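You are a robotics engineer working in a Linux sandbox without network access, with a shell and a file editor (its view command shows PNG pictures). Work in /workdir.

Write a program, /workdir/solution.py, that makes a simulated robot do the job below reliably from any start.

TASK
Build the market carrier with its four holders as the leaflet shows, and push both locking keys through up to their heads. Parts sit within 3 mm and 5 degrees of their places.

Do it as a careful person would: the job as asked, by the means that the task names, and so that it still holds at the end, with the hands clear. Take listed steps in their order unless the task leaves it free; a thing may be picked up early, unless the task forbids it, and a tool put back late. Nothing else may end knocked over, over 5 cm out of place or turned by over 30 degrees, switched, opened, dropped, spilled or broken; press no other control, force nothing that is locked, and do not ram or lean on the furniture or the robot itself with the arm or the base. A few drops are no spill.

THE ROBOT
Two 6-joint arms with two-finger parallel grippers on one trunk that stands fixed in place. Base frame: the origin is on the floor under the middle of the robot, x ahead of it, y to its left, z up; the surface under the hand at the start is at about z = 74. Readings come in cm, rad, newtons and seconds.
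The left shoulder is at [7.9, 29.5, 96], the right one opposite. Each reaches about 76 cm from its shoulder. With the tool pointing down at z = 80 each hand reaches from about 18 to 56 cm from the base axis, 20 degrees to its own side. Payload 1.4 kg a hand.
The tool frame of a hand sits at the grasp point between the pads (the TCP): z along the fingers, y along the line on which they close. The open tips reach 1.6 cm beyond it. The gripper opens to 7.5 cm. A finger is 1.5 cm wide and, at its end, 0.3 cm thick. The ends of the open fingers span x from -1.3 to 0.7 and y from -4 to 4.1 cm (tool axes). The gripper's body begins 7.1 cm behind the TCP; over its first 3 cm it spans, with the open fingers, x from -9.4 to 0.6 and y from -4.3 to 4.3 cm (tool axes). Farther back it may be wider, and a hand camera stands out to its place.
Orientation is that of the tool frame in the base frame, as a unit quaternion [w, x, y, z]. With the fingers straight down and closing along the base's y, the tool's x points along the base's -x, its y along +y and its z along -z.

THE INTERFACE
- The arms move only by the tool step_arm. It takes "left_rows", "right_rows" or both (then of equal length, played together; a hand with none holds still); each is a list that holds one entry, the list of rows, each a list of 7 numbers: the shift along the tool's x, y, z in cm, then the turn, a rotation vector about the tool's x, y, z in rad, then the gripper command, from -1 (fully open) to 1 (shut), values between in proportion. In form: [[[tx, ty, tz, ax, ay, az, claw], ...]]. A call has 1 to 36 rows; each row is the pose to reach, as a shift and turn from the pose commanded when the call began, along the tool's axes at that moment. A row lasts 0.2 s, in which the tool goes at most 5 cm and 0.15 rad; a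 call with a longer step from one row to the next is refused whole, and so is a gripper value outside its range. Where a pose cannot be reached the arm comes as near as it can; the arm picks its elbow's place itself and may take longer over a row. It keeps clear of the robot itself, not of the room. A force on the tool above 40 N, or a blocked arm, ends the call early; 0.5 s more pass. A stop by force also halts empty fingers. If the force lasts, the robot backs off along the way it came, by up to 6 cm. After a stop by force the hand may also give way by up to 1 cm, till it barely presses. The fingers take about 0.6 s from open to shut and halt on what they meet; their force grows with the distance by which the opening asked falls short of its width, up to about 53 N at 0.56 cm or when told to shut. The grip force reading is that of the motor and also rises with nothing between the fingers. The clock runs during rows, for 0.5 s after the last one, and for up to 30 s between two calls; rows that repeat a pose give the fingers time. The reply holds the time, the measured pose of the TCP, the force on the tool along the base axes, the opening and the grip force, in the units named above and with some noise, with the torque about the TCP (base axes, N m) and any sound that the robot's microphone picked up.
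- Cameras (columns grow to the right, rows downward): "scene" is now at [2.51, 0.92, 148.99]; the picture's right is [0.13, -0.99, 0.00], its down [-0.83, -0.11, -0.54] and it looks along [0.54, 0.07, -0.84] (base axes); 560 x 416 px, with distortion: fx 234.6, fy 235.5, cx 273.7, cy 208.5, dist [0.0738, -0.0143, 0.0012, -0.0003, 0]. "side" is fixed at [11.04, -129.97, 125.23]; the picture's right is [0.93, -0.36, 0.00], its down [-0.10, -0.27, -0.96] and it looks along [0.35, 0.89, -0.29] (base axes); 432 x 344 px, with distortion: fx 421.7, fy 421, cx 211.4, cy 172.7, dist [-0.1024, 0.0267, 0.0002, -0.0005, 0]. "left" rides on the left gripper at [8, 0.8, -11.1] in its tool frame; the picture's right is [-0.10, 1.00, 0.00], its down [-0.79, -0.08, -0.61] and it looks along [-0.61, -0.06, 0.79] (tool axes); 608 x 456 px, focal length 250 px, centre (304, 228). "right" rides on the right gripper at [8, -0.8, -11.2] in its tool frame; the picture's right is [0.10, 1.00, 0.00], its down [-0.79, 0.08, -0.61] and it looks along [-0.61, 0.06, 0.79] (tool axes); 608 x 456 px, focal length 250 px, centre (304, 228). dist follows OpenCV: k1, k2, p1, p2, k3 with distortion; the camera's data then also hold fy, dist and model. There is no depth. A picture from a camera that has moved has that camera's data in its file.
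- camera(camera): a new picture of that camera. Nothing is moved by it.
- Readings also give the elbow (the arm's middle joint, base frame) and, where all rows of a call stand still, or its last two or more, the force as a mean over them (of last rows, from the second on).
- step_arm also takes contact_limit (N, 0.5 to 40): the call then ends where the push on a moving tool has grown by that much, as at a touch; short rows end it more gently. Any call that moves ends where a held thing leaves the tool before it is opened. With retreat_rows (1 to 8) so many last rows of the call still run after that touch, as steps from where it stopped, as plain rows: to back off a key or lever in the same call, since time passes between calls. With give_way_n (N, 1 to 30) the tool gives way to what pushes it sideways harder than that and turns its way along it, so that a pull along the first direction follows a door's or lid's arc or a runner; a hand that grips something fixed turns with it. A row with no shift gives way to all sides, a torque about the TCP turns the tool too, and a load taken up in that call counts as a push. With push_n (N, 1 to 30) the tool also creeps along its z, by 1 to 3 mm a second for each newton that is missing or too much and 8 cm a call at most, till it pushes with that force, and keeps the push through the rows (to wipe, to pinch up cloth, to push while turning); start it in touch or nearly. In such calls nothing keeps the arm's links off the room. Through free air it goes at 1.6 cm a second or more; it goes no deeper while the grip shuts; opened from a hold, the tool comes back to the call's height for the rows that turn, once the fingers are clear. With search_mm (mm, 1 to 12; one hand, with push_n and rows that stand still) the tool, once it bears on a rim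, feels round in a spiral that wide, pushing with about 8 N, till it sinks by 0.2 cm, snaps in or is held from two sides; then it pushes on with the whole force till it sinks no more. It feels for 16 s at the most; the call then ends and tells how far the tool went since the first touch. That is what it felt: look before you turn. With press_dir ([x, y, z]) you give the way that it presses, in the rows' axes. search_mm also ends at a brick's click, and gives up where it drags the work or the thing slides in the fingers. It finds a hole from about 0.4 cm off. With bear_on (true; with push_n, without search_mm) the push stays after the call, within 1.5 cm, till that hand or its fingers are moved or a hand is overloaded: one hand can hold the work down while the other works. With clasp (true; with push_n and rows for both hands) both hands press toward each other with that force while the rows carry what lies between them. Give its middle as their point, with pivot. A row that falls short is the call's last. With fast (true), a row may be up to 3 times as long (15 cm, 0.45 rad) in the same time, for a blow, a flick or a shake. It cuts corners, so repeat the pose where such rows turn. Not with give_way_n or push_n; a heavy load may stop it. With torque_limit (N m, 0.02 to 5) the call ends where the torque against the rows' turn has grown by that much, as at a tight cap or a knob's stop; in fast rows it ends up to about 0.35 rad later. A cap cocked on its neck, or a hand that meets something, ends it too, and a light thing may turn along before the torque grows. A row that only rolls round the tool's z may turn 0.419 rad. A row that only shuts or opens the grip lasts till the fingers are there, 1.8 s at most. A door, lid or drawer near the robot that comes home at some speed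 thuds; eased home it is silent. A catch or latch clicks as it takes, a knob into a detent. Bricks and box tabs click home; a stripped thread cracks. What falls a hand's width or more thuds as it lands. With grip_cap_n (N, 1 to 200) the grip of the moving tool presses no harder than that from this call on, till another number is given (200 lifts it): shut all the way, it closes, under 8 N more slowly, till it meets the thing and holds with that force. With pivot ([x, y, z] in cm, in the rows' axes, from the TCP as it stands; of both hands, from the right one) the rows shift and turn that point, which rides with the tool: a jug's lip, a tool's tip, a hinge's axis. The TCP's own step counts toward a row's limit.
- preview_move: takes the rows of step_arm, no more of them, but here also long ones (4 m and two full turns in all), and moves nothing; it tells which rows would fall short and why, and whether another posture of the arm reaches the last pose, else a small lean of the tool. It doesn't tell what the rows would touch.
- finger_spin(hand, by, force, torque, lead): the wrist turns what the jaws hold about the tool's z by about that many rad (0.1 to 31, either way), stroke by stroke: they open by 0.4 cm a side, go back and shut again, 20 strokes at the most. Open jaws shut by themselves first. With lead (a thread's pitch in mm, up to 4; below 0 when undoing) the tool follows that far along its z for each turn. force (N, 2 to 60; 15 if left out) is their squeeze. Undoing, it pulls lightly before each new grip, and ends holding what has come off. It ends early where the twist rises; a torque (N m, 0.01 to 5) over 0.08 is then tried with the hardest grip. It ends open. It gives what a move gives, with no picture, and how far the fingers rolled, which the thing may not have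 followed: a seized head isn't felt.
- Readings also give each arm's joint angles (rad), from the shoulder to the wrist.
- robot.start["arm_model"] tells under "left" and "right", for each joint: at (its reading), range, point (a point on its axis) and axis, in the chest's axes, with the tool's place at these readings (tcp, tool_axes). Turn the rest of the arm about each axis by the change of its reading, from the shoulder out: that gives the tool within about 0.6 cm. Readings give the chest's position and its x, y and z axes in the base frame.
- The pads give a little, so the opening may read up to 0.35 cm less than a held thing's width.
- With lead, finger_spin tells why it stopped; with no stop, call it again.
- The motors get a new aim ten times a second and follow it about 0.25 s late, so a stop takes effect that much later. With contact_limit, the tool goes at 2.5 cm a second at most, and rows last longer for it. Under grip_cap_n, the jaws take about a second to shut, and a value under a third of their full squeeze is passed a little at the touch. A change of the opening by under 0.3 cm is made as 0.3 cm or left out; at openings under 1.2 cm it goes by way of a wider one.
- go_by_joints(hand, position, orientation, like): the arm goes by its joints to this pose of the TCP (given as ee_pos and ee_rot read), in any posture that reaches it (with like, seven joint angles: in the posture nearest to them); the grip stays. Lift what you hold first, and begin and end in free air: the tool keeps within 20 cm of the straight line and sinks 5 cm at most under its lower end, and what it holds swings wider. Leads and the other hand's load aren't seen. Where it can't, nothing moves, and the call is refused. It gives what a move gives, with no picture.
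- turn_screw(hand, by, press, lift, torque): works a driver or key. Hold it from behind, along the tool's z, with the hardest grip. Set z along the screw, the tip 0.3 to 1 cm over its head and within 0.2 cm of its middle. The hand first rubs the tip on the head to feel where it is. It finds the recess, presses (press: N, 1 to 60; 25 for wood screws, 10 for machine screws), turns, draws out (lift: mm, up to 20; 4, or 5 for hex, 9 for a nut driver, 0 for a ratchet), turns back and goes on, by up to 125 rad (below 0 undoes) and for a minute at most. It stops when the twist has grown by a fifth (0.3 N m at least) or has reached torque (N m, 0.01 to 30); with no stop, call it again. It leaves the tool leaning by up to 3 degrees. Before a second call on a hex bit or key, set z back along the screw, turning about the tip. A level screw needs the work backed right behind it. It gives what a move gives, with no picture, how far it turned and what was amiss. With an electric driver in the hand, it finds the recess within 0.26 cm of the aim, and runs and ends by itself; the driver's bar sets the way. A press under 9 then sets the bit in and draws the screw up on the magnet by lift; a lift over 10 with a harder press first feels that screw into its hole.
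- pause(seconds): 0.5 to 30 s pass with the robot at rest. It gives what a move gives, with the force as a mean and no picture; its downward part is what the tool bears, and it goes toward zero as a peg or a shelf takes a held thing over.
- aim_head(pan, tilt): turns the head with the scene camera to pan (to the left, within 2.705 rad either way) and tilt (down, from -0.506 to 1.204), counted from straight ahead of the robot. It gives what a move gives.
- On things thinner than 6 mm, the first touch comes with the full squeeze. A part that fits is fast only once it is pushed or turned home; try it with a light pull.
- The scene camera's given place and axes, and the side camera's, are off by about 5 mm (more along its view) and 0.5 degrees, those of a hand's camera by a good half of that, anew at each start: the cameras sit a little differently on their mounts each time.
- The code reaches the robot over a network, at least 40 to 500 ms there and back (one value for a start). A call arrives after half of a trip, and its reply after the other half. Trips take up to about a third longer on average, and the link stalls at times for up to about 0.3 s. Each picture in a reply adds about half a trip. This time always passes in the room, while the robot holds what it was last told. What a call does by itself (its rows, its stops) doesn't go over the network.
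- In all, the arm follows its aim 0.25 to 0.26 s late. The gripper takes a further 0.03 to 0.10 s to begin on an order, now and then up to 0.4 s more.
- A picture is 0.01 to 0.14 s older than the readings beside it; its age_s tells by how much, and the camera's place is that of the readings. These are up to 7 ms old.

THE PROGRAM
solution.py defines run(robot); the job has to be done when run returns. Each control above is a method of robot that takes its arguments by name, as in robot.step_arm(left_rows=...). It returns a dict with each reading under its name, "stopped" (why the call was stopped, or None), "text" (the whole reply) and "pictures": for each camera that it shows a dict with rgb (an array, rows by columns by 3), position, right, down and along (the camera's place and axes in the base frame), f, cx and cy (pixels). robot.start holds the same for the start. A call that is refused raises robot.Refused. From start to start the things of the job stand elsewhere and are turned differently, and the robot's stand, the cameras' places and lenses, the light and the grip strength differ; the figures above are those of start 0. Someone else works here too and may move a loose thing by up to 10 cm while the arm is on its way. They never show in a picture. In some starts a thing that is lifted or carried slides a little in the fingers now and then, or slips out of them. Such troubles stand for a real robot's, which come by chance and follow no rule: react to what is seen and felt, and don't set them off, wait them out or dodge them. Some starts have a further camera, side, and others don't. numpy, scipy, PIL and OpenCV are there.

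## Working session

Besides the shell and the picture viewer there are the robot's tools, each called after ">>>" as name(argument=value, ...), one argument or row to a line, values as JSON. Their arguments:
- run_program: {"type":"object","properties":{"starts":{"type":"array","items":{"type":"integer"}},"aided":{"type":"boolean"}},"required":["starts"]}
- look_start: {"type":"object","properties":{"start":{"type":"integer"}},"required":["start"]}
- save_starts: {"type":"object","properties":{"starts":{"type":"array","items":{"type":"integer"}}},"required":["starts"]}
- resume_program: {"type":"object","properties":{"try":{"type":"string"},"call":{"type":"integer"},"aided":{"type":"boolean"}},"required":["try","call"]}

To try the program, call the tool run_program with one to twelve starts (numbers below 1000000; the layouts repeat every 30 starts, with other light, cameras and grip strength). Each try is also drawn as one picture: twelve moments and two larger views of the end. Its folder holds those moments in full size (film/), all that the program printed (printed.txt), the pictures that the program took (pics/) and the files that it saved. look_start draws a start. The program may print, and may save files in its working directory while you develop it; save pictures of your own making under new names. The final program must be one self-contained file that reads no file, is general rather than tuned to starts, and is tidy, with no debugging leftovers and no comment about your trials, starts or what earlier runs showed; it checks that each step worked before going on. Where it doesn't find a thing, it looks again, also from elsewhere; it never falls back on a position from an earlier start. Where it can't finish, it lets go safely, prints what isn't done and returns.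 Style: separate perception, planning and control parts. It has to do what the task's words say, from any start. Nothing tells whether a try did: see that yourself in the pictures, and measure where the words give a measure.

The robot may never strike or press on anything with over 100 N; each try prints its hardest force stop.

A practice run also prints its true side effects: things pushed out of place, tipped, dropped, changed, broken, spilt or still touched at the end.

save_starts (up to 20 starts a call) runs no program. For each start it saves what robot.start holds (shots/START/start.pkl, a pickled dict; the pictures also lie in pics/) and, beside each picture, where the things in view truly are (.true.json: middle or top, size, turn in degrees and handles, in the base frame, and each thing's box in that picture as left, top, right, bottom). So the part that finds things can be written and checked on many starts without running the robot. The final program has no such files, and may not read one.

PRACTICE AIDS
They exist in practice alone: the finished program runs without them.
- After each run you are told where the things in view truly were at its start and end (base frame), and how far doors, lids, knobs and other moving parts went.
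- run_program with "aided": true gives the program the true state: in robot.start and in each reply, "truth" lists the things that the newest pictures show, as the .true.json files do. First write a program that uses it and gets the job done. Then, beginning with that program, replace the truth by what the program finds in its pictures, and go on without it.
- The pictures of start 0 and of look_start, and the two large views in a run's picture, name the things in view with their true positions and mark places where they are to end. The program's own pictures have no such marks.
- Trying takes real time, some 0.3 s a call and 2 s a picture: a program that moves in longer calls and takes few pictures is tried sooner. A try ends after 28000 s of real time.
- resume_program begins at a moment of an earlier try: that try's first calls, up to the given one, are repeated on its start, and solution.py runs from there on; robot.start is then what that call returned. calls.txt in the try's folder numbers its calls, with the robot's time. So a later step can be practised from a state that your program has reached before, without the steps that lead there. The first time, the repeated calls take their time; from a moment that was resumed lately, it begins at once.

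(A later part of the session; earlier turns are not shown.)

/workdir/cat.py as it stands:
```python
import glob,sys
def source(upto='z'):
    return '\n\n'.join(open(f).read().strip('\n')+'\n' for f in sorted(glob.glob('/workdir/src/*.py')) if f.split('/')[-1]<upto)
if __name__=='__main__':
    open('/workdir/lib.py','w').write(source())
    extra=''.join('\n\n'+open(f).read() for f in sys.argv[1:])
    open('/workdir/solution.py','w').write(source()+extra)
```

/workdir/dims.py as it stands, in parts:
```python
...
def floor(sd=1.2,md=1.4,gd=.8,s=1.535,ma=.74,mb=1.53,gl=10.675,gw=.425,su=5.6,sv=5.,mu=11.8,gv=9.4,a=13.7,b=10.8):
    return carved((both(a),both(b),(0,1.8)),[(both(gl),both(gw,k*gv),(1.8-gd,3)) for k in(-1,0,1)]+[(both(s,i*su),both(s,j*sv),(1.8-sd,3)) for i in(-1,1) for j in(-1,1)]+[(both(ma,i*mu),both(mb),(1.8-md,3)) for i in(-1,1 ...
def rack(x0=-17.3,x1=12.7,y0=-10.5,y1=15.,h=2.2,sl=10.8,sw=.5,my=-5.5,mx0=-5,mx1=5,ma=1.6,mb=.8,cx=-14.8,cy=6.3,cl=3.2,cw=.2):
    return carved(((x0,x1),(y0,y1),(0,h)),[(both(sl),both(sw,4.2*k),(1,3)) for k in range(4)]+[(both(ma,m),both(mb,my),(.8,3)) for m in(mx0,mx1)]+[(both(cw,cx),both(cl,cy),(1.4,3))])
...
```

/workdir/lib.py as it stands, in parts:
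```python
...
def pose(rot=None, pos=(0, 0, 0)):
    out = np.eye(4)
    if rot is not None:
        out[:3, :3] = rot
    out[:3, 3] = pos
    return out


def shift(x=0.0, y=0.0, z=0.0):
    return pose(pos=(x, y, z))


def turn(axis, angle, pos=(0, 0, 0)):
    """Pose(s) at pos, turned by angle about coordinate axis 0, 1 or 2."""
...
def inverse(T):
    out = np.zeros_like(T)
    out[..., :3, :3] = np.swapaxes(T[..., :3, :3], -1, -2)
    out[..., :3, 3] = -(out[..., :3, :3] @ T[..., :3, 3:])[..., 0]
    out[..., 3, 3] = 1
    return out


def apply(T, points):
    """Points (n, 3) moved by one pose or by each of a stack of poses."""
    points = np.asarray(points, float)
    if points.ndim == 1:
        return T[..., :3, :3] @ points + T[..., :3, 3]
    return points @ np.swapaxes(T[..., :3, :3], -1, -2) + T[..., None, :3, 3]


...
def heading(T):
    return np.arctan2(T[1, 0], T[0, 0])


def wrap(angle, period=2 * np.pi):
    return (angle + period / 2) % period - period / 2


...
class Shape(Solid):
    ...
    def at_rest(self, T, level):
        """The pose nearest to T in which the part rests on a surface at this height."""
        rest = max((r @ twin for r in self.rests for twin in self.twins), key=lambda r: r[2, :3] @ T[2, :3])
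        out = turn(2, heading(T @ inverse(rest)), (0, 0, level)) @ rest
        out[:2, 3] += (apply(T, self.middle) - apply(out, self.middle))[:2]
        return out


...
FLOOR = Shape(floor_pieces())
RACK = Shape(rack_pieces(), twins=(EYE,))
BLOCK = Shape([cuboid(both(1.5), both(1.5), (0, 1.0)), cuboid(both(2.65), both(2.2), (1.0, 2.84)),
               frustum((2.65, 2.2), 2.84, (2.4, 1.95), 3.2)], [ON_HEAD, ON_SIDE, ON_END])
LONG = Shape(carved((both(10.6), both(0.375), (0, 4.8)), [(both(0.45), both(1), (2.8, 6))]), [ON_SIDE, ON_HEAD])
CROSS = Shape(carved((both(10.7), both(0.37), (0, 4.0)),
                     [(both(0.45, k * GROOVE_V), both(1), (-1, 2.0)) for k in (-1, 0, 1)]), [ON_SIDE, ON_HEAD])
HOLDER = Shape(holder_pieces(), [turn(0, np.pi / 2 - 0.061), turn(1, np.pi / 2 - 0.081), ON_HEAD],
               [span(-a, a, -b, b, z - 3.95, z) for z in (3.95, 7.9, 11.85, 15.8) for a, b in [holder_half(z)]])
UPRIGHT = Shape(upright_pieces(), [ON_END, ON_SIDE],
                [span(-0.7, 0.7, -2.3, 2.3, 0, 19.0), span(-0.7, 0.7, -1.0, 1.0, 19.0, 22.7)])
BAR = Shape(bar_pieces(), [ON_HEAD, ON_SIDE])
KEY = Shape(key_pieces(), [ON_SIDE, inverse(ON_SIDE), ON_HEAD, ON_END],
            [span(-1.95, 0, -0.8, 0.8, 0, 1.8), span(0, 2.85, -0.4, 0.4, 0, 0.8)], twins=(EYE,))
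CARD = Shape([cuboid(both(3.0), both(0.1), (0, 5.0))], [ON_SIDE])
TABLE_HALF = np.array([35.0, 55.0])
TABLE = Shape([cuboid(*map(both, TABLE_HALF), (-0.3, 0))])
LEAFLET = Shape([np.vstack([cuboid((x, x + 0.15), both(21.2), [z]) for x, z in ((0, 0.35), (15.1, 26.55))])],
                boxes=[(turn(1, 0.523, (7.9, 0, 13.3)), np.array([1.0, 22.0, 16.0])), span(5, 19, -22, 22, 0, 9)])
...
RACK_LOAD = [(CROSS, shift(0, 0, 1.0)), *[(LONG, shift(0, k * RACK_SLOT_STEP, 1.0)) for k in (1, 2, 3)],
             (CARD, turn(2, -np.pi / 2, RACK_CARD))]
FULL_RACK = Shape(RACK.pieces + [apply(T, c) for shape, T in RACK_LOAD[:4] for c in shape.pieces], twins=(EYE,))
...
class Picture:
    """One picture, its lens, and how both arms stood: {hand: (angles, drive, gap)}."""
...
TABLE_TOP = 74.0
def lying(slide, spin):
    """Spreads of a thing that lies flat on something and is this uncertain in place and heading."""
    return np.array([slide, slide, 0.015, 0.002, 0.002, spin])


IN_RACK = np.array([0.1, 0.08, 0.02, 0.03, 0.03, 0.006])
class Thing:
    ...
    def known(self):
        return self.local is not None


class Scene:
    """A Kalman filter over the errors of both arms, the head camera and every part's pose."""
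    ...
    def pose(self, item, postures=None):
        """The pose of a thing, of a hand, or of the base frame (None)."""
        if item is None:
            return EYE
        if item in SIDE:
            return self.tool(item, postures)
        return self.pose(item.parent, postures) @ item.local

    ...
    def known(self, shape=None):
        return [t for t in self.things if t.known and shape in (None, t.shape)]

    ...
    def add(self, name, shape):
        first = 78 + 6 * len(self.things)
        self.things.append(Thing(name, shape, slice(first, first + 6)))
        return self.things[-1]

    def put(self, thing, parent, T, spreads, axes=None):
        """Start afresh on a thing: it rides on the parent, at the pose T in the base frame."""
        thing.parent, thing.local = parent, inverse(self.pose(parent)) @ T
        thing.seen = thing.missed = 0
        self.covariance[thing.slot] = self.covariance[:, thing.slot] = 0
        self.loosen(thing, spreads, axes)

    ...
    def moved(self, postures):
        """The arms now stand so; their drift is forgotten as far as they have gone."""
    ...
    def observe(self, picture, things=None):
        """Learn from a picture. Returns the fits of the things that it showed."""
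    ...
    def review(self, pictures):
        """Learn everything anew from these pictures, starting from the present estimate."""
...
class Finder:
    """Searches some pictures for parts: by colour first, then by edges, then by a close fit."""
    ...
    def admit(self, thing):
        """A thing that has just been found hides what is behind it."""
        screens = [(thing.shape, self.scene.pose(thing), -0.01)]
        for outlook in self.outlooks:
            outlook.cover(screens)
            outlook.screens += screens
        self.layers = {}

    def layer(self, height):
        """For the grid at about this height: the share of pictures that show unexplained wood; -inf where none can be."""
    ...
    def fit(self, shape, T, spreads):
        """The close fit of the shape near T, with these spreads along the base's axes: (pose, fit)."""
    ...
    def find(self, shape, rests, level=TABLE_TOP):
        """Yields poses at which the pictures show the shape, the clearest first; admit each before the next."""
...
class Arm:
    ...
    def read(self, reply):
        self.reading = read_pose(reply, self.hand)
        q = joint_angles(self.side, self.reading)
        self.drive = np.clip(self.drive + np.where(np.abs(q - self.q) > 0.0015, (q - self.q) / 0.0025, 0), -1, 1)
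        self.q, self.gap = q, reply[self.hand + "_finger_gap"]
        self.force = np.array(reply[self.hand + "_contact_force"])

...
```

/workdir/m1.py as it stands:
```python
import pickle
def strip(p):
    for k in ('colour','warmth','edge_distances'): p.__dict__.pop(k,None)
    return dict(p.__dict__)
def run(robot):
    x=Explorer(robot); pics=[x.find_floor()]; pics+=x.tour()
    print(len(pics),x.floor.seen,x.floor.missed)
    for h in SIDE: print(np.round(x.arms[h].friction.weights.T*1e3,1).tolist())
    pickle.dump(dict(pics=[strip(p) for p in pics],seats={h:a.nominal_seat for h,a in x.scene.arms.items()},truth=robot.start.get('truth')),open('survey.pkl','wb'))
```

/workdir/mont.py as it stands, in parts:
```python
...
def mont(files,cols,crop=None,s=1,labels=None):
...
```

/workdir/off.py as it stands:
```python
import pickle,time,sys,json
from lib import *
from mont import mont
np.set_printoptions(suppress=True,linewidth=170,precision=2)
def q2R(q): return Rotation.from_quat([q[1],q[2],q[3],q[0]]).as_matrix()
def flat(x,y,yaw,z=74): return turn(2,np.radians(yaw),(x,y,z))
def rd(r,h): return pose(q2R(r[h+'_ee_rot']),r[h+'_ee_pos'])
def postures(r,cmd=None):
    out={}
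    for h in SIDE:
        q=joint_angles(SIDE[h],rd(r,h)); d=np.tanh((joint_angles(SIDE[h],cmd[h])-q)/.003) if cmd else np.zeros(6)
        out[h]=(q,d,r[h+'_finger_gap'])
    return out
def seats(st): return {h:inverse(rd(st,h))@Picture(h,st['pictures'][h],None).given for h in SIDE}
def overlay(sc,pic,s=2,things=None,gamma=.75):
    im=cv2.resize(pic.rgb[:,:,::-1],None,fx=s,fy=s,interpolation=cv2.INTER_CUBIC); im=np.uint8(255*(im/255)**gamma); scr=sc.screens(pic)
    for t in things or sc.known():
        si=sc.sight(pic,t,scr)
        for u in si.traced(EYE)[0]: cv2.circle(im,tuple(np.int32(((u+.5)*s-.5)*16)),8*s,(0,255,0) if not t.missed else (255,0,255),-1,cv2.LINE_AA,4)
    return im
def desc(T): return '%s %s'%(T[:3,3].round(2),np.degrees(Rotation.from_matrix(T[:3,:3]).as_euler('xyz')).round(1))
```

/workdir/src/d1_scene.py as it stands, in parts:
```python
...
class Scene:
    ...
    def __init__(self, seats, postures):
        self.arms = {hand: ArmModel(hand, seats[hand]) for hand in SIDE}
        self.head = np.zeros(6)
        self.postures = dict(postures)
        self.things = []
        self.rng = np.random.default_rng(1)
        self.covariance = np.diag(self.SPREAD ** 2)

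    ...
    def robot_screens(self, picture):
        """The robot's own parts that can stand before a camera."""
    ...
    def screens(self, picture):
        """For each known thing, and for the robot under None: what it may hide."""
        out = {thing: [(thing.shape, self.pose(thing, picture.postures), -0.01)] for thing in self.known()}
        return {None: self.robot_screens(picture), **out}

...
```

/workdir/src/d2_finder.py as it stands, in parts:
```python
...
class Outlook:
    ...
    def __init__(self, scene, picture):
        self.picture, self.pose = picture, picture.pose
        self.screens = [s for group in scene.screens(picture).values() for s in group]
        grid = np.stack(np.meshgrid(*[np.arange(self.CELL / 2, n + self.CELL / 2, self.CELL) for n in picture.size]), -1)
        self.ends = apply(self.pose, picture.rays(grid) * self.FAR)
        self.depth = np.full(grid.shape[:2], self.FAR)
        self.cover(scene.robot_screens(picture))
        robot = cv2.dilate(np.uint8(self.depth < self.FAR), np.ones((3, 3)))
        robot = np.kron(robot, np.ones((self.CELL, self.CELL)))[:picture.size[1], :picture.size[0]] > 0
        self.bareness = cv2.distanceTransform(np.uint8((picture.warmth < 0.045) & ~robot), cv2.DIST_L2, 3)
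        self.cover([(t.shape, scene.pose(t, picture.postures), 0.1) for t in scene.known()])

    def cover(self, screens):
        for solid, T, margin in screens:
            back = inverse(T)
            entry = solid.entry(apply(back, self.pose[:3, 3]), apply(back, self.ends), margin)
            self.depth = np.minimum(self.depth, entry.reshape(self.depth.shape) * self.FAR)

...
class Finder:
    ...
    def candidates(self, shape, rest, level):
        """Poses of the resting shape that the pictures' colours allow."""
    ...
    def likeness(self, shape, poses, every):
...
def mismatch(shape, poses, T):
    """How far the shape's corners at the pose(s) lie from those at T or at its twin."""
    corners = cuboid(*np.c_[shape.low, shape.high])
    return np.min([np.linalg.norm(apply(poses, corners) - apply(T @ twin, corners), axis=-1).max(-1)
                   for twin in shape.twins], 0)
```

>>> run_program(
  starts=[0,3,9,12,14,20,26],
  aided=true,
)

```text
start 0: the program ran to its end; ended at 103 s after 37 calls; force stops 0; side effects: none; picture: runs/014_start0/film.png
truly, at the start (base frame, cm): carrier floor middle [58.6, -2.7, 74.9], turned -90.0 degrees; long divider middle [55.4, -25.8, 77.4], turned -7.0 degrees; long divider middle [54.8, -30.0, 77.4], turned -7.0 degrees; long divider middle [54.3, -34.2, 77.4], turned -7.0 degrees; cross divider middle [53.7, -38.3, 77.0], turned -7.0 degrees; carrier upright middle [70.7, -43.1, 85.3], turned -15.0 degrees; locking key middle [35.8, -15.2, 74.9], turned 160.0 degrees; carrier upright middle [51.1, -50.9, 85.3], turned 61.0 degrees; locking key middle [35.5, 3.9, 74.9], turned 4.0 degrees; handle bar middle [41.7, -4.7, 74.8], turned -90.0 degrees; stall card middle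 [39.8, -30.2, 77.9], turned -97.0 degrees; seat block middle [38.0, 35.9, 75.6], turned -81.0 degrees; market holder middle [50.1, 31.7, 81.9], turned 19.0 degrees; seat block middle [45.4, 46.3, 75.6], turned 162.0 degrees; market holder middle [49.3, 18.3, 81.9], turned 3.0 degrees; seat block middle [37.1, 22.7, 75.6], turned 172.0 degrees
truly, at the end (base frame, cm): carrier floor middle [58.6, -2.7, 74.9], turned -90.0 degrees; long divider middle [55.4, -25.8, 77.4], turned -7.0 degrees; long divider middle [54.8, -30.0, 77.4], turned -7.0 degrees; long divider middle [54.3, -34.2, 77.4], turned -7.0 degrees; cross divider middle [53.7, -38.3, 77.0], turned -7.0 degrees; carrier upright middle [70.7, -43.1, 85.3], turned -15.0 degrees; locking key middle [35.8, -15.2, 74.9], turned 160.0 degrees; carrier upright middle [51.1, -50.9, 85.3], turned 61.0 degrees; locking key middle [35.5, 3.9, 74.9], turned 4.0 degrees; handle bar middle [41.7, -4.7, 74.8], turned -90.0 degrees; stall card middle [39.8, -30.2, 77.9], turned -97.0 degrees; seat block middle [38.0, 35.9, 75.6], turned -81.0 degrees; market holder middle [50.1, 31.7, 81.9], turned 19.0 degrees; seat block middle [45.4, 46.3, 75.6], turned 162.0 degrees; market holder middle [49.3, 18.3, 81.9], turned 3.0 degrees; seat block middle [37.1, 22.7, 75.6], turned 172.0 degrees
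15 12 0
[[4.5, 4.6, 10.0, 12.9, 12.8, 14.1], [0.0, 1.4, 0.9, 0.3, 0.0, 0.0], [0.0, -0.2, -0.3, -0.5, -0.0, 0.0]]
[[6.5, 1.7, 10.5, 15.3, 12.2, 13.6], [0.0, 2.3, 1.1, 0.1, 0.0, 0.0], [0.0, -0.2, -0.6, -0.3, -0.1, 0.0]]

start 3: the program ran to its end; ended at 105 s after 37 calls; force stops 0; side effects: none; picture: runs/014_start3/film.png
truly, at the start (base frame, cm): carrier floor middle [52.5, 0.6, 74.9], turned -91.0 degrees; long divider middle [50.2, -19.9, 77.4], turned -1.0 degrees; long divider middle [50.2, -24.1, 77.4], turned -1.0 degrees; long divider middle [50.1, -28.3, 77.4], turned -1.0 degrees; cross divider middle [50.0, -32.5, 77.0], turned -1.0 degrees; carrier upright middle [46.6, -45.9, 85.3], turned 55.0 degrees; locking key middle [28.0, 17.2, 74.9], turned -160.0 degrees; carrier upright middle [44.8, -16.5, 85.3], turned 89.0 degrees; locking key middle [29.4, -19.0, 74.9], turned -40.0 degrees; handle bar middle [37.4, 2.6, 74.8], turned -88.0 degrees; stall card middle [35.3, -25.9, 77.9], turned -91.0 degrees; seat block middle [32.4, 36.4, 75.6], turned 168.0 degrees; market holder middle [45.8, 40.5, 81.9], turned -5.0 degrees; seat block middle [30.3, 44.7, 75.6], turned 114.0 degrees; market holder middle [47.5, 26.2, 81.9], turned -5.0 degrees; seat block middle [50.5, 51.3, 75.6], turned 154.0 degrees
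truly, at the end (base frame, cm): carrier floor middle [52.5, 0.6, 74.9], turned -91.0 degrees; long divider middle [50.2, -19.9, 77.4], turned -1.0 degrees; long divider middle [50.2, -24.1, 77.4], turned -1.0 degrees; long divider middle [50.1, -28.3, 77.4], turned -1.0 degrees; cross divider middle [50.0, -32.5, 77.0], turned -1.0 degrees; carrier upright middle [46.6, -45.9, 85.3], turned 55.0 degrees; locking key middle [28.0, 17.2, 74.9], turned -160.0 degrees; carrier upright middle [44.8, -16.5, 85.3], turned 89.0 degrees; locking key middle [29.4, -19.0, 74.9], turned -40.0 degrees; handle bar middle [37.4, 2.6, 74.8], turned -88.0 degrees; stall card middle [35.3, -25.9, 77.9], turned -91.0 degrees; seat block middle [32.4, 36.4, 75.6], turned 168.0 degrees; market holder middle [45.8, 40.5, 81.9], turned -5.0 degrees; seat block middle [30.3, 44.7, 75.6], turned 114.0 degrees; market holder middle [47.5, 26.2, 81.9], turned -5.0 degrees; seat block middle [50.5, 51.3, 75.6], turned 154.0 degrees
15 12 0
[[4.9, 5.8, 9.9, 16.6, 9.4, 12.8], [0.0, 1.9, 1.1, 0.7, -0.1, 0.0], [0.0, -0.2, -0.1, -0.6, -0.1, 0.0]]
[[5.1, 5.1, 10.0, 13.5, 12.6, 13.0], [0.0, 2.4, 1.2, 0.2, 0.0, 0.0], [0.0, -0.4, -0.7, -0.0, -0.0, 0.0]]

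start 9: the program ran to its end; ended at 92 s after 36 calls; force stops 0; side effects: none; picture: runs/014_start9/film.png
truly, at the start (base frame, cm): carrier floor middle [51.9, 8.0, 74.9], turned -87.0 degrees; long divider middle [51.4, -13.5, 77.4], turned -4.0 degrees; long divider middle [51.0, -17.7, 77.4], turned -4.0 degrees; long divider middle [50.7, -21.9, 77.4], turned -4.0 degrees; cross divider middle [50.4, -26.1, 77.0], turned -4.0 degrees; carrier upright middle [31.4, -30.4, 85.3], turned -16.0 degrees; locking key middle [30.4, 11.8, 74.9], turned 51.0 degrees; carrier upright middle [42.2, -38.6, 85.3], turned -131.0 degrees; locking key middle [28.6, 3.0, 74.9], turned 170.0 degrees; handle bar middle [36.3, 6.4, 74.8], turned -92.0 degrees; stall card middle [36.1, -18.7, 77.9], turned -94.0 degrees; seat block middle [38.0, 30.5, 75.6], turned 9.0 degrees; market holder middle [46.3, 41.2, 81.9], turned 1.0 degrees; seat block middle [33.7, 44.6, 75.6], turned -8.0 degrees; market holder middle [47.1, 29.2, 81.9], turned 1.0 degrees; seat block middle [42.9, 52.9, 75.6], turned -136.0 degrees
truly, at the end (base frame, cm): carrier floor middle [51.9, 8.0, 74.9], turned -87.0 degrees; long divider middle [51.4, -13.5, 77.4], turned -4.0 degrees; long divider middle [51.0, -17.7, 77.4], turned -4.0 degrees; long divider middle [50.7, -21.9, 77.4], turned -4.0 degrees; cross divider middle [50.4, -26.1, 77.0], turned -4.0 degrees; carrier upright middle [31.4, -30.4, 85.3], turned -16.0 degrees; locking key middle [30.4, 11.8, 74.9], turned 51.0 degrees; carrier upright middle [42.2, -38.6, 85.3], turned -131.0 degrees; locking key middle [28.6, 3.0, 74.9], turned 170.0 degrees; handle bar middle [36.3, 6.4, 74.8], turned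 -92.0 degrees; stall card middle [36.1, -18.7, 77.9], turned -94.0 degrees; seat block middle [38.0, 30.5, 75.6], turned 9.0 degrees; market holder middle [46.3, 41.2, 81.9], turned 1.0 degrees; seat block middle [33.7, 44.6, 75.6], turned -8.0 degrees; market holder middle [47.1, 29.2, 81.9], turned 1.0 degrees; seat block middle [42.9, 52.9, 75.6], turned -136.0 degrees
15 12 0
[[5.7, 3.0, 10.1, 13.8, 14.5, 12.9], [0.0, 2.1, 1.2, 0.3, 0.1, 0.0], [0.0, -0.5, -0.5, -0.3, -0.0, 0.0]]
[[7.3, 1.4, 11.0, 14.1, 13.7, 13.1], [0.0, 2.4, 1.2, 0.2, -0.0, 0.0], [0.0, 0.0, -0.9, -0.2, 0.0, 0.0]]

start 12: the program ran to its end; ended at 97 s after 36 calls; force stops 0; side effects: none; picture: runs/014_start12/film.png
truly, at the start (base frame, cm): carrier floor middle [46.0, 5.8, 74.9], turned -90.0 degrees; long divider middle [43.4, -12.0, 77.4], turned 0.0 degrees; long divider middle [43.4, -16.2, 77.4], turned 0.0 degrees; long divider middle [43.4, -20.4, 77.4], turned 0.0 degrees; cross divider middle [43.5, -24.6, 77.0], turned 0.0 degrees; carrier upright middle [36.4, -37.9, 85.3], turned -81.0 degrees; locking key middle [27.1, 42.3, 74.9], turned 162.0 degrees; carrier upright middle [58.2, -38.4, 85.3], turned -146.0 degrees; locking key middle [23.0, -12.4, 74.9], turned -53.0 degrees; handle bar middle [30.6, 6.5, 74.8], turned -90.0 degrees; stall card middle [28.6, -18.4, 77.9], turned -90.0 degrees; seat block middle [31.2, 54.1, 75.6], turned 29.0 degrees; market holder middle [39.0, 40.9, 81.9], turned 6.0 degrees; seat block middle [23.9, 22.7, 75.6], turned -121.0 degrees; market holder middle [41.7, 29.1, 81.9], turned 0.0 degrees; seat block middle [49.1, 47.0, 75.6], turned 119.0 degrees
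truly, at the end (base frame, cm): carrier floor middle [46.0, 5.8, 74.9], turned -90.0 degrees; long divider middle [43.4, -12.0, 77.4], turned 0.0 degrees; long divider middle [43.4, -16.2, 77.4], turned 0.0 degrees; long divider middle [43.4, -20.4, 77.4], turned 0.0 degrees; cross divider middle [43.5, -24.6, 77.0], turned 0.0 degrees; carrier upright middle [36.4, -37.9, 85.3], turned -81.0 degrees; locking key middle [27.1, 42.3, 74.9], turned 162.0 degrees; carrier upright middle [58.2, -38.4, 85.3], turned -146.0 degrees; locking key middle [23.0, -12.4, 74.9], turned -53.0 degrees; handle bar middle [30.6, 6.5, 74.8], turned -90.0 degrees; stall card middle [28.6, -18.4, 77.9], turned -90.0 degrees; seat block middle [31.2, 54.1, 75.6], turned 29.0 degrees; market holder middle [39.0, 40.9, 81.9], turned 6.0 degrees; seat block middle [23.9, 22.7, 75.6], turned -121.0 degrees; market holder middle [41.7, 29.1, 81.9], turned 0.0 degrees; seat block middle [49.1, 47.0, 75.6], turned 119.0 degrees
15 12 0
[[8.8, 7.3, 10.2, 15.2, 12.4, 9.8], [0.0, 1.9, 1.0, 0.6, 0.1, 0.0], [0.0, -0.0, -0.4, -0.6, -0.1, 0.0]]
[[3.5, 4.5, 10.4, 15.6, 11.5, 14.2], [0.0, 1.9, 1.1, 0.5, -0.0, 0.0], [0.0, 0.1, -0.8, -0.3, 0.0, 0.0]]

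start 14: the program ran to its end; ended at 107 s after 38 calls; force stops 0; side effects: none; picture: runs/014_start14/film.png
truly, at the start (base frame, cm): carrier floor middle [56.5, -3.0, 74.9], turned -97.0 degrees; long divider middle [54.8, -24.3, 77.4], turned 0.0 degrees; long divider middle [54.8, -28.5, 77.4], turned 0.0 degrees; long divider middle [54.8, -32.7, 77.4], turned 0.0 degrees; cross divider middle [54.8, -36.9, 77.0], turned 0.0 degrees; carrier upright middle [36.0, -20.2, 85.3], turned 171.0 degrees; locking key middle [35.1, -9.6, 74.9], turned 46.0 degrees; carrier upright middle [69.4, -45.1, 85.3], turned -129.0 degrees; locking key middle [34.0, -28.2, 74.9], turned 67.0 degrees; handle bar middle [40.8, -3.7, 74.8], turned -90.0 degrees; stall card middle [40.0, -30.6, 77.9], turned -90.0 degrees; seat block middle [43.0, 17.9, 75.6], turned 9.0 degrees; market holder middle [53.6, 33.2, 81.9], turned 86.0 degrees; seat block middle [40.0, 25.8, 75.6], turned -111.0 degrees; market holder middle [51.7, 19.1, 81.9], turned 0.0 degrees; seat block middle [37.5, 36.5, 75.6], turned 47.0 degrees
truly, at the end (base frame, cm): carrier floor middle [56.5, -3.0, 74.9], turned -97.0 degrees; long divider middle [54.8, -24.3, 77.4], turned 0.0 degrees; long divider middle [54.8, -28.5, 77.4], turned 0.0 degrees; long divider middle [54.8, -32.7, 77.4], turned 0.0 degrees; cross divider middle [54.8, -36.9, 77.0], turned 0.0 degrees; carrier upright middle [36.0, -20.2, 85.3], turned 171.0 degrees; locking key middle [35.1, -9.6, 74.9], turned 46.0 degrees; carrier upright middle [69.4, -45.1, 85.3], turned -129.0 degrees; locking key middle [34.0, -28.2, 74.9], turned 67.0 degrees; handle bar middle [40.8, -3.7, 74.8], turned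 -90.0 degrees; stall card middle [40.0, -30.6, 77.9], turned -90.0 degrees; seat block middle [43.0, 17.9, 75.6], turned 9.0 degrees; market holder middle [53.6, 33.2, 81.9], turned 86.0 degrees; seat block middle [40.0, 25.8, 75.6], turned -111.0 degrees; market holder middle [51.7, 19.1, 81.9], turned 0.0 degrees; seat block middle [37.5, 36.5, 75.6], turned 47.0 degrees
15 13 0
[[5.8, 2.9, 10.4, 14.5, 13.1, 11.4], [0.0, 2.0, 1.0, 0.3, 0.0, 0.0], [0.0, -0.4, -0.2, -0.5, -0.0, 0.0]]
[[4.3, 6.1, 10.5, 14.9, 12.8, 10.8], [0.0, 1.9, 1.1, 0.5, 0.0, 0.0], [0.0, -0.1, -0.3, -0.5, -0.0, 0.0]]

start 20: the program ran to its end; ended at 103 s after 37 calls; force stops 0; side effects: none; picture: runs/014_start20/film.png
truly, at the start (base frame, cm): carrier floor middle [55.7, 7.3, 74.9], turned -93.0 degrees; long divider middle [54.8, -14.3, 77.4], turned 0.0 degrees; long divider middle [54.8, -18.5, 77.4], turned 0.0 degrees; long divider middle [54.8, -22.7, 77.4], turned 0.0 degrees; cross divider middle [54.8, -26.9, 77.0], turned 0.0 degrees; carrier upright middle [69.2, -23.6, 85.3], turned -39.0 degrees; locking key middle [34.5, 12.0, 74.9], turned 119.0 degrees; carrier upright middle [72.4, -17.2, 85.3], turned 96.0 degrees; locking key middle [33.5, -14.1, 74.9], turned -117.0 degrees; handle bar middle [40.3, 7.8, 74.8], turned -88.0 degrees; stall card middle [40.0, -20.6, 77.9], turned -90.0 degrees; seat block middle [63.2, 38.8, 75.6], turned -174.0 degrees; market holder middle [49.4, 51.6, 81.9], turned -48.0 degrees; seat block middle [35.0, 50.3, 75.6], turned -103.0 degrees; market holder middle [52.8, 28.1, 81.9], turned -4.0 degrees; seat block middle [36.1, 39.0, 75.6], turned -70.0 degrees
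truly, at the end (base frame, cm): carrier floor middle [55.7, 7.3, 74.9], turned -93.0 degrees; long divider middle [54.8, -14.3, 77.4], turned 0.0 degrees; long divider middle [54.8, -18.5, 77.4], turned 0.0 degrees; long divider middle [54.8, -22.7, 77.4], turned 0.0 degrees; cross divider middle [54.8, -26.9, 77.0], turned 0.0 degrees; carrier upright middle [69.2, -23.6, 85.3], turned -39.0 degrees; locking key middle [34.5, 12.0, 74.9], turned 119.0 degrees; carrier upright middle [72.4, -17.2, 85.3], turned 96.0 degrees; locking key middle [33.5, -14.1, 74.9], turned -117.0 degrees; handle bar middle [40.3, 7.8, 74.8], turned -88.0 degrees; stall card middle [40.0, -20.6, 77.9], turned -90.0 degrees; seat block middle [63.2, 38.8, 75.6], turned -174.0 degrees; market holder middle [49.4, 51.6, 81.9], turned -48.0 degrees; seat block middle [35.0, 50.3, 75.6], turned -103.0 degrees; market holder middle [52.8, 28.1, 81.9], turned -4.0 degrees; seat block middle [36.1, 39.0, 75.6], turned -70.0 degrees
15 13 0
[[6.1, 7.1, 10.2, 14.6, 16.5, 13.7], [0.0, 1.8, 1.0, 0.3, 0.1, 0.0], [0.0, -0.7, -0.0, -0.7, -0.0, 0.0]]
[[4.3, 4.3, 10.2, 16.7, 11.2, 13.4], [0.0, 2.6, 1.4, 0.2, 0.0, 0.0], [0.0, -0.1, -0.9, -0.4, -0.0, 0.0]]

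start 26: the program ran to its end; ended at 99 s after 37 calls; force stops 0; side effects: none; picture: runs/014_start26/film.png
truly, at the start (base frame, cm): carrier floor middle [45.9, 2.9, 74.9], turned -94.0 degrees; long divider middle [42.4, -18.3, 77.4], turned -3.0 degrees; long divider middle [42.1, -22.5, 77.4], turned -3.0 degrees; long divider middle [41.9, -26.7, 77.4], turned -3.0 degrees; cross divider middle [41.6, -30.8, 77.0], turned -3.0 degrees; carrier upright middle [59.8, -30.8, 85.3], turned -93.0 degrees; locking key middle [24.4, 1.7, 74.9], turned -103.0 degrees; carrier upright middle [59.2, -21.7, 85.3], turned -28.0 degrees; locking key middle [25.1, -11.4, 74.9], turned 14.0 degrees; handle bar middle [30.6, 6.5, 74.8], turned -90.0 degrees; stall card middle [27.2, -23.7, 77.9], turned -93.0 degrees; seat block middle [33.3, 30.7, 75.6], turned -94.0 degrees; market holder middle [34.7, 52.5, 81.9], turned -51.0 degrees; seat block middle [25.5, 40.9, 75.6], turned 32.0 degrees; market holder middle [41.8, 31.5, 81.9], turned 2.0 degrees; seat block middle [54.9, 41.3, 75.6], turned 171.0 degrees
truly, at the end (base frame, cm): carrier floor middle [45.9, 2.9, 74.9], turned -94.0 degrees; long divider middle [42.4, -18.3, 77.4], turned -3.0 degrees; long divider middle [42.1, -22.5, 77.4], turned -3.0 degrees; long divider middle [41.9, -26.7, 77.4], turned -3.0 degrees; cross divider middle [41.6, -30.8, 77.0], turned -3.0 degrees; carrier upright middle [59.8, -30.8, 85.3], turned -93.0 degrees; locking key middle [24.4, 1.7, 74.9], turned -103.0 degrees; carrier upright middle [59.2, -21.7, 85.3], turned -28.0 degrees; locking key middle [25.1, -11.4, 74.9], turned 14.0 degrees; handle bar middle [30.6, 6.5, 74.8],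 turned -90.0 degrees; stall card middle [27.2, -23.7, 77.9], turned -93.0 degrees; seat block middle [33.3, 30.7, 75.6], turned -94.0 degrees; market holder middle [34.7, 52.5, 81.9], turned -51.0 degrees; seat block middle [25.5, 40.9, 75.6], turned 32.0 degrees; market holder middle [41.8, 31.5, 81.9], turned 2.0 degrees; seat block middle [54.9, 41.3, 75.6], turned 171.0 degrees
15 14 0
[[7.9, 7.1, 9.3, 16.7, 12.3, 12.0], [0.0, 1.3, 0.8, 0.7, -0.1, 0.0], [0.0, -0.0, -1.0, -0.3, -0.1, 0.0]]
[[5.1, 3.0, 9.3, 15.7, 13.0, 14.4], [0.0, 2.0, 1.0, 0.4, -0.0, 0.0], [0.0, -0.7, -0.1, -0.4, -0.0, 0.0]]
```

```bash
cd /workdir && cat mont.py && cat > s1.py <<'EOF'
from off import *
import lib
def load(n):
    d=pickle.load(open(glob.glob(f'runs/01[34]_start{n}/survey.pkl')[0],'rb'))
    pics=[]
    for p in d['pics']:
        P=Picture.__new__(Picture); P.__dict__.update(p); pics.append(P)
    return d,pics
import glob
if __name__=='__main__':
    d,pics=load(int(sys.argv[1]))
    ims=[cv2.resize(np.uint8(255*(p.rgb[:,:,::-1]/255)**.75),(380,285),interpolation=cv2.INTER_AREA) for p in pics]
    ims+=[ims[0]*0]*(16-len(ims))
    cv2.imwrite('v/a.png',np.vstack([np.hstack(ims[i:i+4]) for i in range(0,16,4)]))
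EOF
python3 s1.py 0
```

```text
import sys,cv2,numpy as np
def mont(files,cols,crop=None,s=1,labels=None):
    ims=[]
    for i,f in enumerate(files):
        im=cv2.imread(f) if isinstance(f,str) else f
        if crop: im=im[crop[1]:crop[3],crop[0]:crop[2]]
        im=cv2.resize(im,None,fx=s,fy=s,interpolation=cv2.INTER_CUBIC if s>=1 else cv2.INTER_AREA)
        if labels: cv2.putText(im,str(labels[i]),(5,18),0,0.6,(0,255,255),2)
        ims.append(im)
    h=max(i.shape[0] for i in ims); w=max(i.shape[1] for i in ims)
    ims=[cv2.copyMakeBorder(i,0,h-i.shape[0],0,w-i.shape[1],0) for i in ims]
    while len(ims)%cols: ims.append(np.zeros_like(ims[0]))
    return np.vstack([np.hstack(ims[i:i+cols]) for i in range(0,len(ims),cols)])
```

View /workdir/v/a.png

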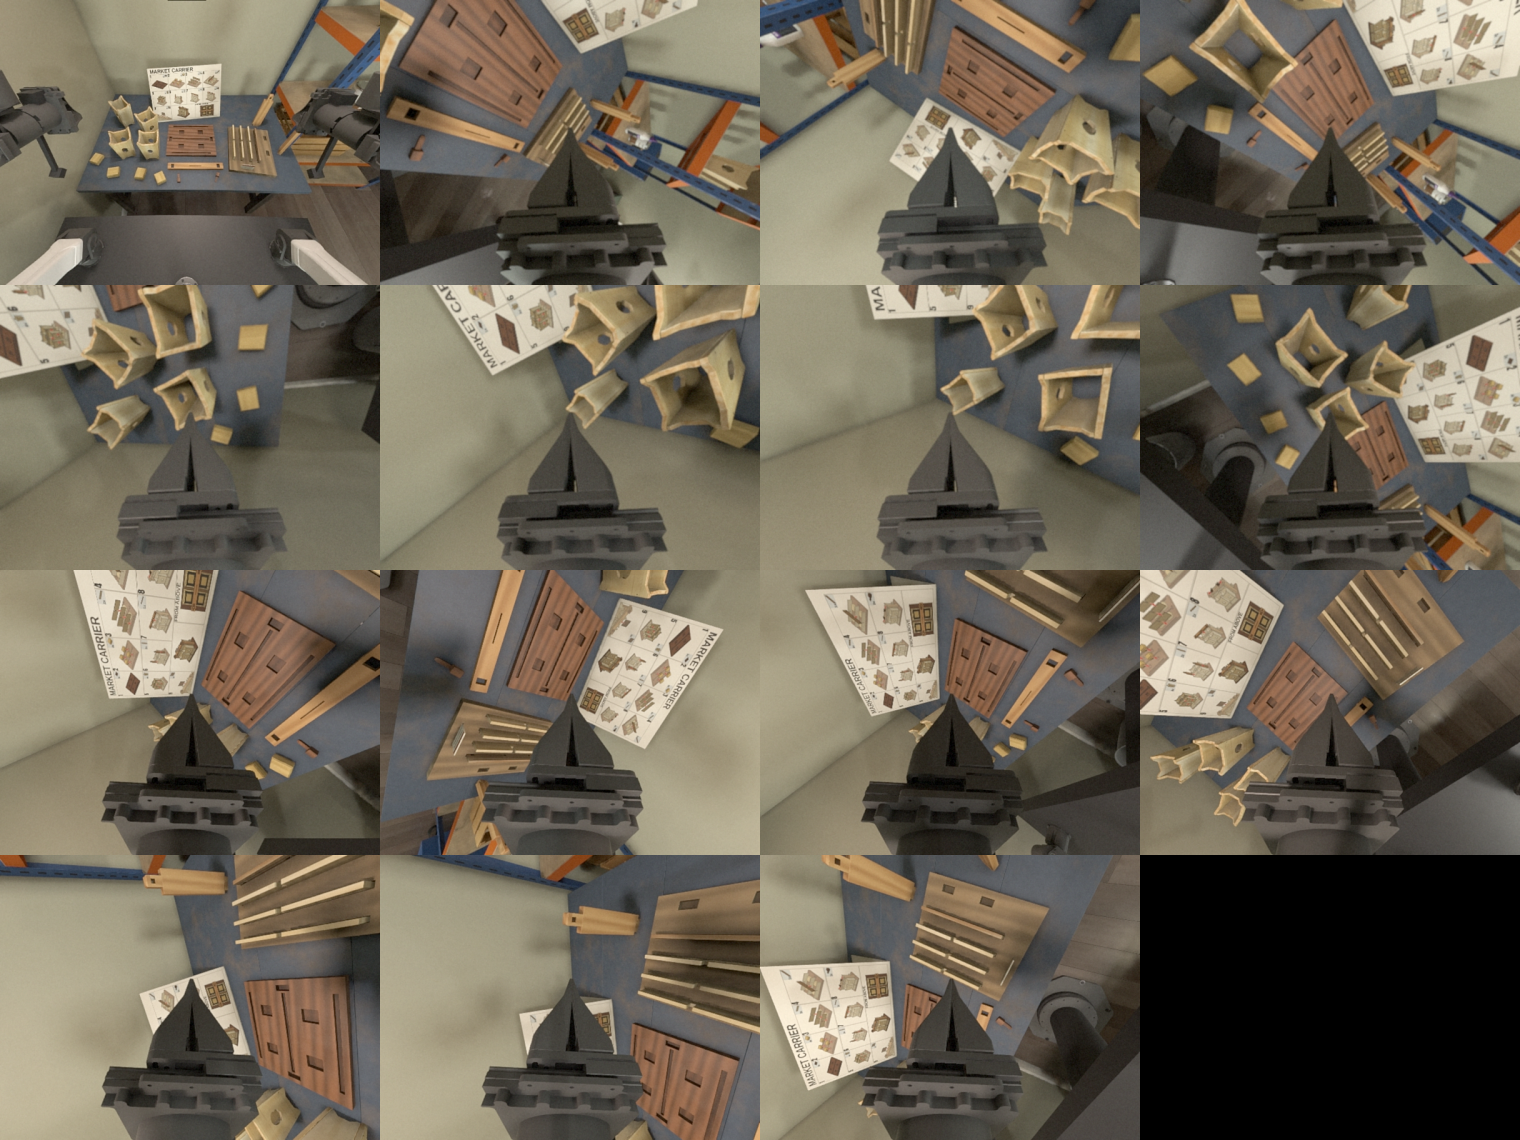

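```bash
cd /workdir && cat > src/d3_stock.py <<'EOF'
# ======================================================================================
# Perception: taking stock of the kit
# ======================================================================================

LOOSE_KIT = [("holder", HOLDER, 4), ("upright", UPRIGHT, 2), ("handle bar", BAR, 1),
             ("seat block", BLOCK, 4), ("locking key", KEY, 2)]
NAMES = {LONG: "long divider", CROSS: "cross divider", CARD: "stall card", RACK: "rack", FLOOR: "carrier floor",
         **{shape: name for name, shape, _ in LOOSE_KIT}}


class Stock:
    """The kit's parts in the scene, and the table and the leaflet as far as they are known."""

    def __init__(self, scene):
        self.scene = scene
        self.floor, self.rack = (scene.add(NAMES[shape], shape) for shape in (FLOOR, RACK))
        self.racked = [scene.add(NAMES[shape], shape) for shape, _ in RACK_LOAD]
        for name, shape, count in LOOSE_KIT:
            for _ in range(count):
                scene.add(name, shape)
        self.table = self.leaflet = None

    def missing(self, shape=None):
        return [t for t in self.scene.things if not t.known and shape in (None, t.shape)]

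    def finder(self, pictures):
        middle = self.table if self.table is not None else self.scene.pose(self.floor)[:2, 3] + (8, -1)
        return Finder(self.scene, pictures, np.c_[middle - TABLE_HALF, middle + TABLE_HALF])

    def find_floor(self, picture):
        for T in Finder(self.scene, [picture], ((15, 90), (-45, 45))).find(FLOOR, FLOOR.rests):
            self.scene.put(self.floor, None, FLOOR.at_rest(T, TABLE_TOP), lying(1.0, 0.03))
            self.scene.observe(picture)
            break
        return self.floor.known

    def find_furniture(self, pictures):
        """The table lies about the floor, and the leaflet stands behind it."""
        finder, (x, y) = self.finder(pictures), self.scene.pose(self.floor)[:2, 3]
        self.table = finder.fit(TABLE, shift(x + 8, y - 1, TABLE_TOP), np.array([2, 2, 0.1, 0.002, 0.002, 0.005]))[0][:2, 3]
        self.leaflet = finder.fit(LEAFLET, shift(x + 16.5, y, TABLE_TOP), np.array([2, 5, 0.3, 0.005, 0.02, 0.12]))[0]

    def find_rack(self, finder):
        for T in finder.find(FULL_RACK, FULL_RACK.rests):
            T = RACK.at_rest(T, TABLE_TOP)
            self.scene.put(self.rack, None, T, lying(0.3, 0.02))
            for thing, (_, place) in zip(self.racked, RACK_LOAD):
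                self.scene.put(thing, self.rack, T @ place, IN_RACK, T @ place)
            for thing in (self.rack, *self.racked):
                finder.admit(thing)
            break

    def find_loose(self, finder, shape, rests):
        wanted = self.missing(shape)
        for thing, T in zip(wanted, finder.find(shape, rests) if wanted else ()):
            self.scene.put(thing, None, shape.at_rest(T, TABLE_TOP), lying(0.3, 0.3 / shape.radius))
            finder.admit(thing)

    def take(self, pictures):
        """Find what is missing, the large parts first: they bring the pictures into line for the small ones."""
        for shapes in ((RACK, HOLDER, UPRIGHT, BAR), (HOLDER, UPRIGHT, BAR, BLOCK, KEY)):
            finder = self.finder(pictures)
            for shape in shapes:
                if shape is not RACK:
                    self.find_loose(finder, shape, shape.rests[:1])
                elif not self.rack.known:
                    self.find_rack(finder)
            self.scene.review(pictures)
EOF
cat >> s1.py <<'EOF'
EOF
cat > s2.py <<'EOF'
from s1 import *
KN={'carrier floor':FLOOR,'long divider':LONG,'cross divider':CROSS,'carrier upright':UPRIGHT,'locking key':KEY,'handle bar':BAR,'stall card':CARD,'seat block':BLOCK,'market holder':HOLDER}
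def report(sc,truth,short=True):
    out=[]
    for t in sc.things:
        if not t.known: out.append(f'{t.name}:MISSING'); continue
        T=sc.pose(t); m=apply(T,t.shape.middle)
        c=[(np.linalg.norm(m-x['centre']),x) for x in truth if KN.get(x['name']) is t.shape]
        d,x=min(c,key=lambda a:a[0]) if c else (99,None)
        if d<3: out.append('%s %.2f/%.1f(%d)'%(t.name.split()[-1][:4],np.linalg.norm((m-x['centre'])[:2]),np.degrees(wrap(heading(T)-np.radians(x['yaw']),2*np.pi/len(t.shape.twins))),t.seen))
        else: out.append('%s @%.0f,%.0f(%d)'%(t.name.split()[-1][:4],m[0],m[1],t.seen))
    print('  '.join(out))
def replay(n):
    d,pics=load(n)
    sc=Scene(d['seats'],pics[0].postures); st=Stock(sc)
    for p in pics: p.pose=p.given
    t0=time.time(); st.find_floor(pics[0]); t1=time.time()
    for p in pics[1:]: sc.moved(p.postures); sc.observe(p)
    t2=time.time()
    sc.review(pics)
    t3=time.time()
    st.find_furniture(pics); t4=time.time()
    st.take(pics); t5=time.time()
    print(n,'times',np.diff([t0,t1,t2,t3,t4,t5]).round(1),'table',(st.table-sc.pose(st.floor)[:2,3]).round(1),'leaflet',desc(inverse(shift(*sc.pose(st.floor)[:3,3]))@st.leaflet))
    report(sc,d['truth'])
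    return sc,st,pics,d
if __name__=='__main__':
    for n in sys.argv[1:]: replay(int(n))
EOF
sed -i '/^LOOSE_KIT/,/^$/d' src/g0_survey.py && python3 cat.py m1.py && python3 -c "
import pickle;d=pickle.load(open('runs/014_start0/survey.pkl','rb'));print(d['truth'][0])" && python3 s2.py 0 2
```

```text
{'name': 'carrier floor', 'centre': [58.6, -2.7, 74.9], 'size': [27.4, 21.6, 1.8], 'yaw': -90.0, 'tilt': 0, 'foot_top_z': [74.0, 75.8]}
0 times [ 0.4  1.4  0.4  0.9 17.2] table [ 6.1 -0.6] leaflet [16.52  1.6  -0.01] [0.1 0.  7.8]
floo 0.22/-0.4(52)  rack @52,-35(22)  divi 0.22/-0.6(18)  divi 0.17/-0.5(18)  divi 0.23/-0.6(20)  divi 0.28/-0.5(20)  card 0.07/-0.4(10)  hold @64,21(20)  hold @73,37(18)  hold 0.25/-89.5(24)  hold 0.14/89.7(12)  upri 0.32/-1.0(16)  upright:MISSING  bar 0.14/0.3(18)  seat block:MISSING  seat block:MISSING  seat block:MISSING  seat block:MISSING  key @79,-13(7)  key 0.12/-0.7(6)
2 times [ 0.3  1.5  0.4  0.7 17.6] table [ 8.4 -1.3] leaflet [15.54  4.4  -0.05] [ 0.1  0.2 -2.7]
floo 0.21/0.1(55)  rack @35,-23(24)  divi 0.24/-0.0(14)  divi 0.22/-0.0(17)  divi 0.20/-0.0(18)  divi 0.22/-0.0(20)  card 0.39/-0.1(9)  hold 0.14/-89.9(22)  hold @48,29(20)  hold @48,42(18)  hold 0.12/-89.6(18)  upri 0.25/-1.2(18)  upri 0.32/-0.2(16)  bar 0.22/0.0(24)  bloc 0.15/0.3(9)  bloc @58,-0(10)  seat block:MISSING  seat block:MISSING  key 0.27/-0.1(6)  locking key:MISSING
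```

```bash
cd /workdir && python3 - <<'EOF'
import re
p='src/d1_scene.py'; s=open(p).read()
s=s.replace("        self.things = []\n","        self.things, self.furniture = [], []\n")
s=s.replace("return {None: self.robot_screens(picture), **out}","return {None: self.robot_screens(picture) + self.furniture, **out}")
s=s.replace('"""For each known thing, and for the robot under None: what it may hide."""','"""For each known thing, and for the robot and the furniture under None: what it may hide."""')
open(p,'w').write(s)
p='src/d2_finder.py'; s=open(p).read()
s=s.replace("self.cover([(t.shape, scene.pose(t, picture.postures), 0.1) for t in scene.known()])","self.cover(scene.furniture + [(t.shape, scene.pose(t, picture.postures), 0.1) for t in scene.known()])")
open(p,'w').write(s)
p='src/d3_stock.py'; s=open(p).read()
s=s.replace("0.02, 0.12]))[0]\n","0.02, 0.12]))[0]\n        self.scene.furniture = [(LEAFLET, self.leaflet, 0.3)]\n")
open(p,'w').write(s)
EOF
python3 cat.py m1.py; cat > s3.py <<'EOF'
from s2 import *
n=int(sys.argv[1]); sc,st,pics,d=replay(n)
F=st.finder(pics)
for x in d['truth']:
    sh=KN.get(x['name'])
    if sh not in (BLOCK,KEY,UPRIGHT): continue
    for extra in ((0,90) if sh is not KEY else (0,)):
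        T=turn(2,np.radians(x['yaw']+extra)); T[:3,3]=np.array(x['centre'])-apply(T,sh.middle)
        T2,fit=F.fit(sh,T,np.array([.35,.35,.08,.01,.01,.5/sh.radius]))
        c=F.candidates(sh,sh.rests[0],74); mm=mismatch(sh,c,T2) if len(c) else np.array([99])
        lk=F.likeness(sh,c,3); lk1=F.likeness(sh,c,1)
        print(x['name'],x['centre'],x['size'],extra,fit and ('n %d share %.2f bare %.2f'%(fit.count,fit.share,fit.bare)),'cands',len(c),'nearest %.1f'%mm.min(),'lk rank',(lk>lk[mm.argmin()]).sum(),(lk1>lk1[mm.argmin()]).sum(),'%.1f %.1f true %.1f'%(lk1[mm.argmin()],lk1.max(),F.likeness(sh,T2[None],1)[0]))
EOF
python3 s3.py 0
```

```text
0 times [ 0.3  1.4  0.4  0.8 17.5] table [ 6.1 -0.6] leaflet [16.55  1.6  -0.01] [0.1 0.  7.8]
floo 0.20/-0.4(52)  rack @52,-35(22)  divi 0.22/-0.6(18)  divi 0.16/-0.5(18)  divi 0.20/-0.6(20)  divi 0.28/-0.5(20)  card 0.06/-0.4(10)  hold @64,21(20)  hold @73,37(18)  hold 0.22/-89.6(24)  hold 0.12/89.7(12)  upri 0.30/-1.0(16)  upri 0.30/0.0(5)  bar 0.11/0.3(18)  bloc @35,13(7)  bloc 0.14/-0.4(5)  bloc 0.17/0.2(6)  seat block:MISSING  key 0.12/-0.9(6)  key 0.21/1.2(6)
carrier upright [70.7, -43.1, 85.3] [1.4, 4.6, 22.7] 0 n 647 share 0.83 bare 0.00 cands 15000 nearest 1.0 lk rank 0 0 147.5 147.5 true 144.8
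carrier upright [70.7, -43.1, 85.3] [1.4, 4.6, 22.7] 90 n 540 share 0.33 bare 0.01 cands 15000 nearest 2.8 lk rank 360 94 19.9 147.5 true 64.4
locking key [35.8, -15.2, 74.9] [4.8, 1.6, 1.8] 0 n 178 share 0.81 bare 0.00 cands 15000 nearest 1.9 lk rank 8852 7697 -10.0 43.3 true 32.8
carrier upright [51.1, -50.9, 85.3] [1.4, 4.6, 22.7] 0 n 146 share 0.82 bare 0.00 cands 15000 nearest 9.5 lk rank 8408 7105 -49.7 147.5 true 39.5
carrier upright [51.1, -50.9, 85.3] [1.4, 4.6, 22.7] 90 n 135 share 0.29 bare 0.09 cands 15000 nearest 10.7 lk rank 1890 1025 -8.6 147.5 true 29.2
locking key [35.5, 3.9, 74.9] [4.8, 1.6, 1.8] 0 n 157 share 0.79 bare 0.00 cands 15000 nearest 1.9 lk rank 10917 9378 -15.4 43.3 true 24.8
seat block [38.0, 35.9, 75.6] [5.3, 4.4, 3.2] 0 n 141 share 0.71 bare 0.00 cands 15000 nearest 0.4 lk rank 183 56 23.2 43.2 true 33.1
seat block [38.0, 35.9, 75.6] [5.3, 4.4, 3.2] 90 n 144 share 0.44 bare 0.01 cands 15000 nearest 0.4 lk rank 2589 1224 7.6 43.2 true 6.5
seat block [45.4, 46.3, 75.6] [5.3, 4.4, 3.2] 0 n 229 share 0.73 bare 0.00 cands 15000 nearest 4.0 lk rank 4278 3158 -0.1 43.2 true 23.7
seat block [45.4, 46.3, 75.6] [5.3, 4.4, 3.2] 90 n 229 share 0.55 bare 0.00 cands 15000 nearest 7.8 lk rank 4278 3158 -0.1 43.2 true 21.6
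seat block [37.1, 22.7, 75.6] [5.3, 4.4, 3.2] 0 n 191 share 0.66 bare 0.00 cands 15000 nearest 12.4 lk rank 6701 5394 -7.7 43.2 true 10.5
seat block [37.1, 22.7, 75.6] [5.3, 4.4, 3.2] 90 n 228 share 0.47 bare 0.00 cands 15000 nearest 13.2 lk rank 6812 6114 -10.3 43.2 true 11.6
```

```bash
cd /workdir && cat > s3.py <<'EOF'
from s2 import *
n=int(sys.argv[1]); sc,st,pics,d=replay(n)
for t in sc.things:
    if t.shape in (BLOCK,KEY): t.local=None
F=st.finder(pics)
ims=[]
for z in (74.6,75.8,77,85):
    L=F.layer(z); im=np.uint8(np.clip(np.nan_to_num(L,neginf=0),0,1)*255); im=cv2.applyColorMap(im,cv2.COLORMAP_JET); im[np.isinf(L)]=0
    ims.append(cv2.resize(im[::-1,::-1],None,fx=3,fy=3,interpolation=cv2.INTER_NEAREST))
cv2.imwrite('v/a.png',mont(ims,2))
EOF
python3 s3.py 0
```

```text
0 times [ 0.4  1.4  0.4  0.9 17.3] table [ 6.1 -0.6] leaflet [16.55  1.6  -0.01] [0.1 0.  7.8]
floo 0.20/-0.4(52)  rack @52,-35(22)  divi 0.22/-0.6(18)  divi 0.16/-0.5(18)  divi 0.20/-0.6(20)  divi 0.28/-0.5(20)  card 0.06/-0.4(10)  hold @64,21(20)  hold @73,37(18)  hold 0.22/-89.6(24)  hold 0.12/89.7(12)  upri 0.30/-1.0(16)  upri 0.30/0.0(5)  bar 0.11/0.3(18)  bloc @35,13(7)  bloc 0.14/-0.4(5)  bloc 0.17/0.2(6)  seat block:MISSING  key 0.12/-0.9(6)  key 0.21/1.2(6)
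```

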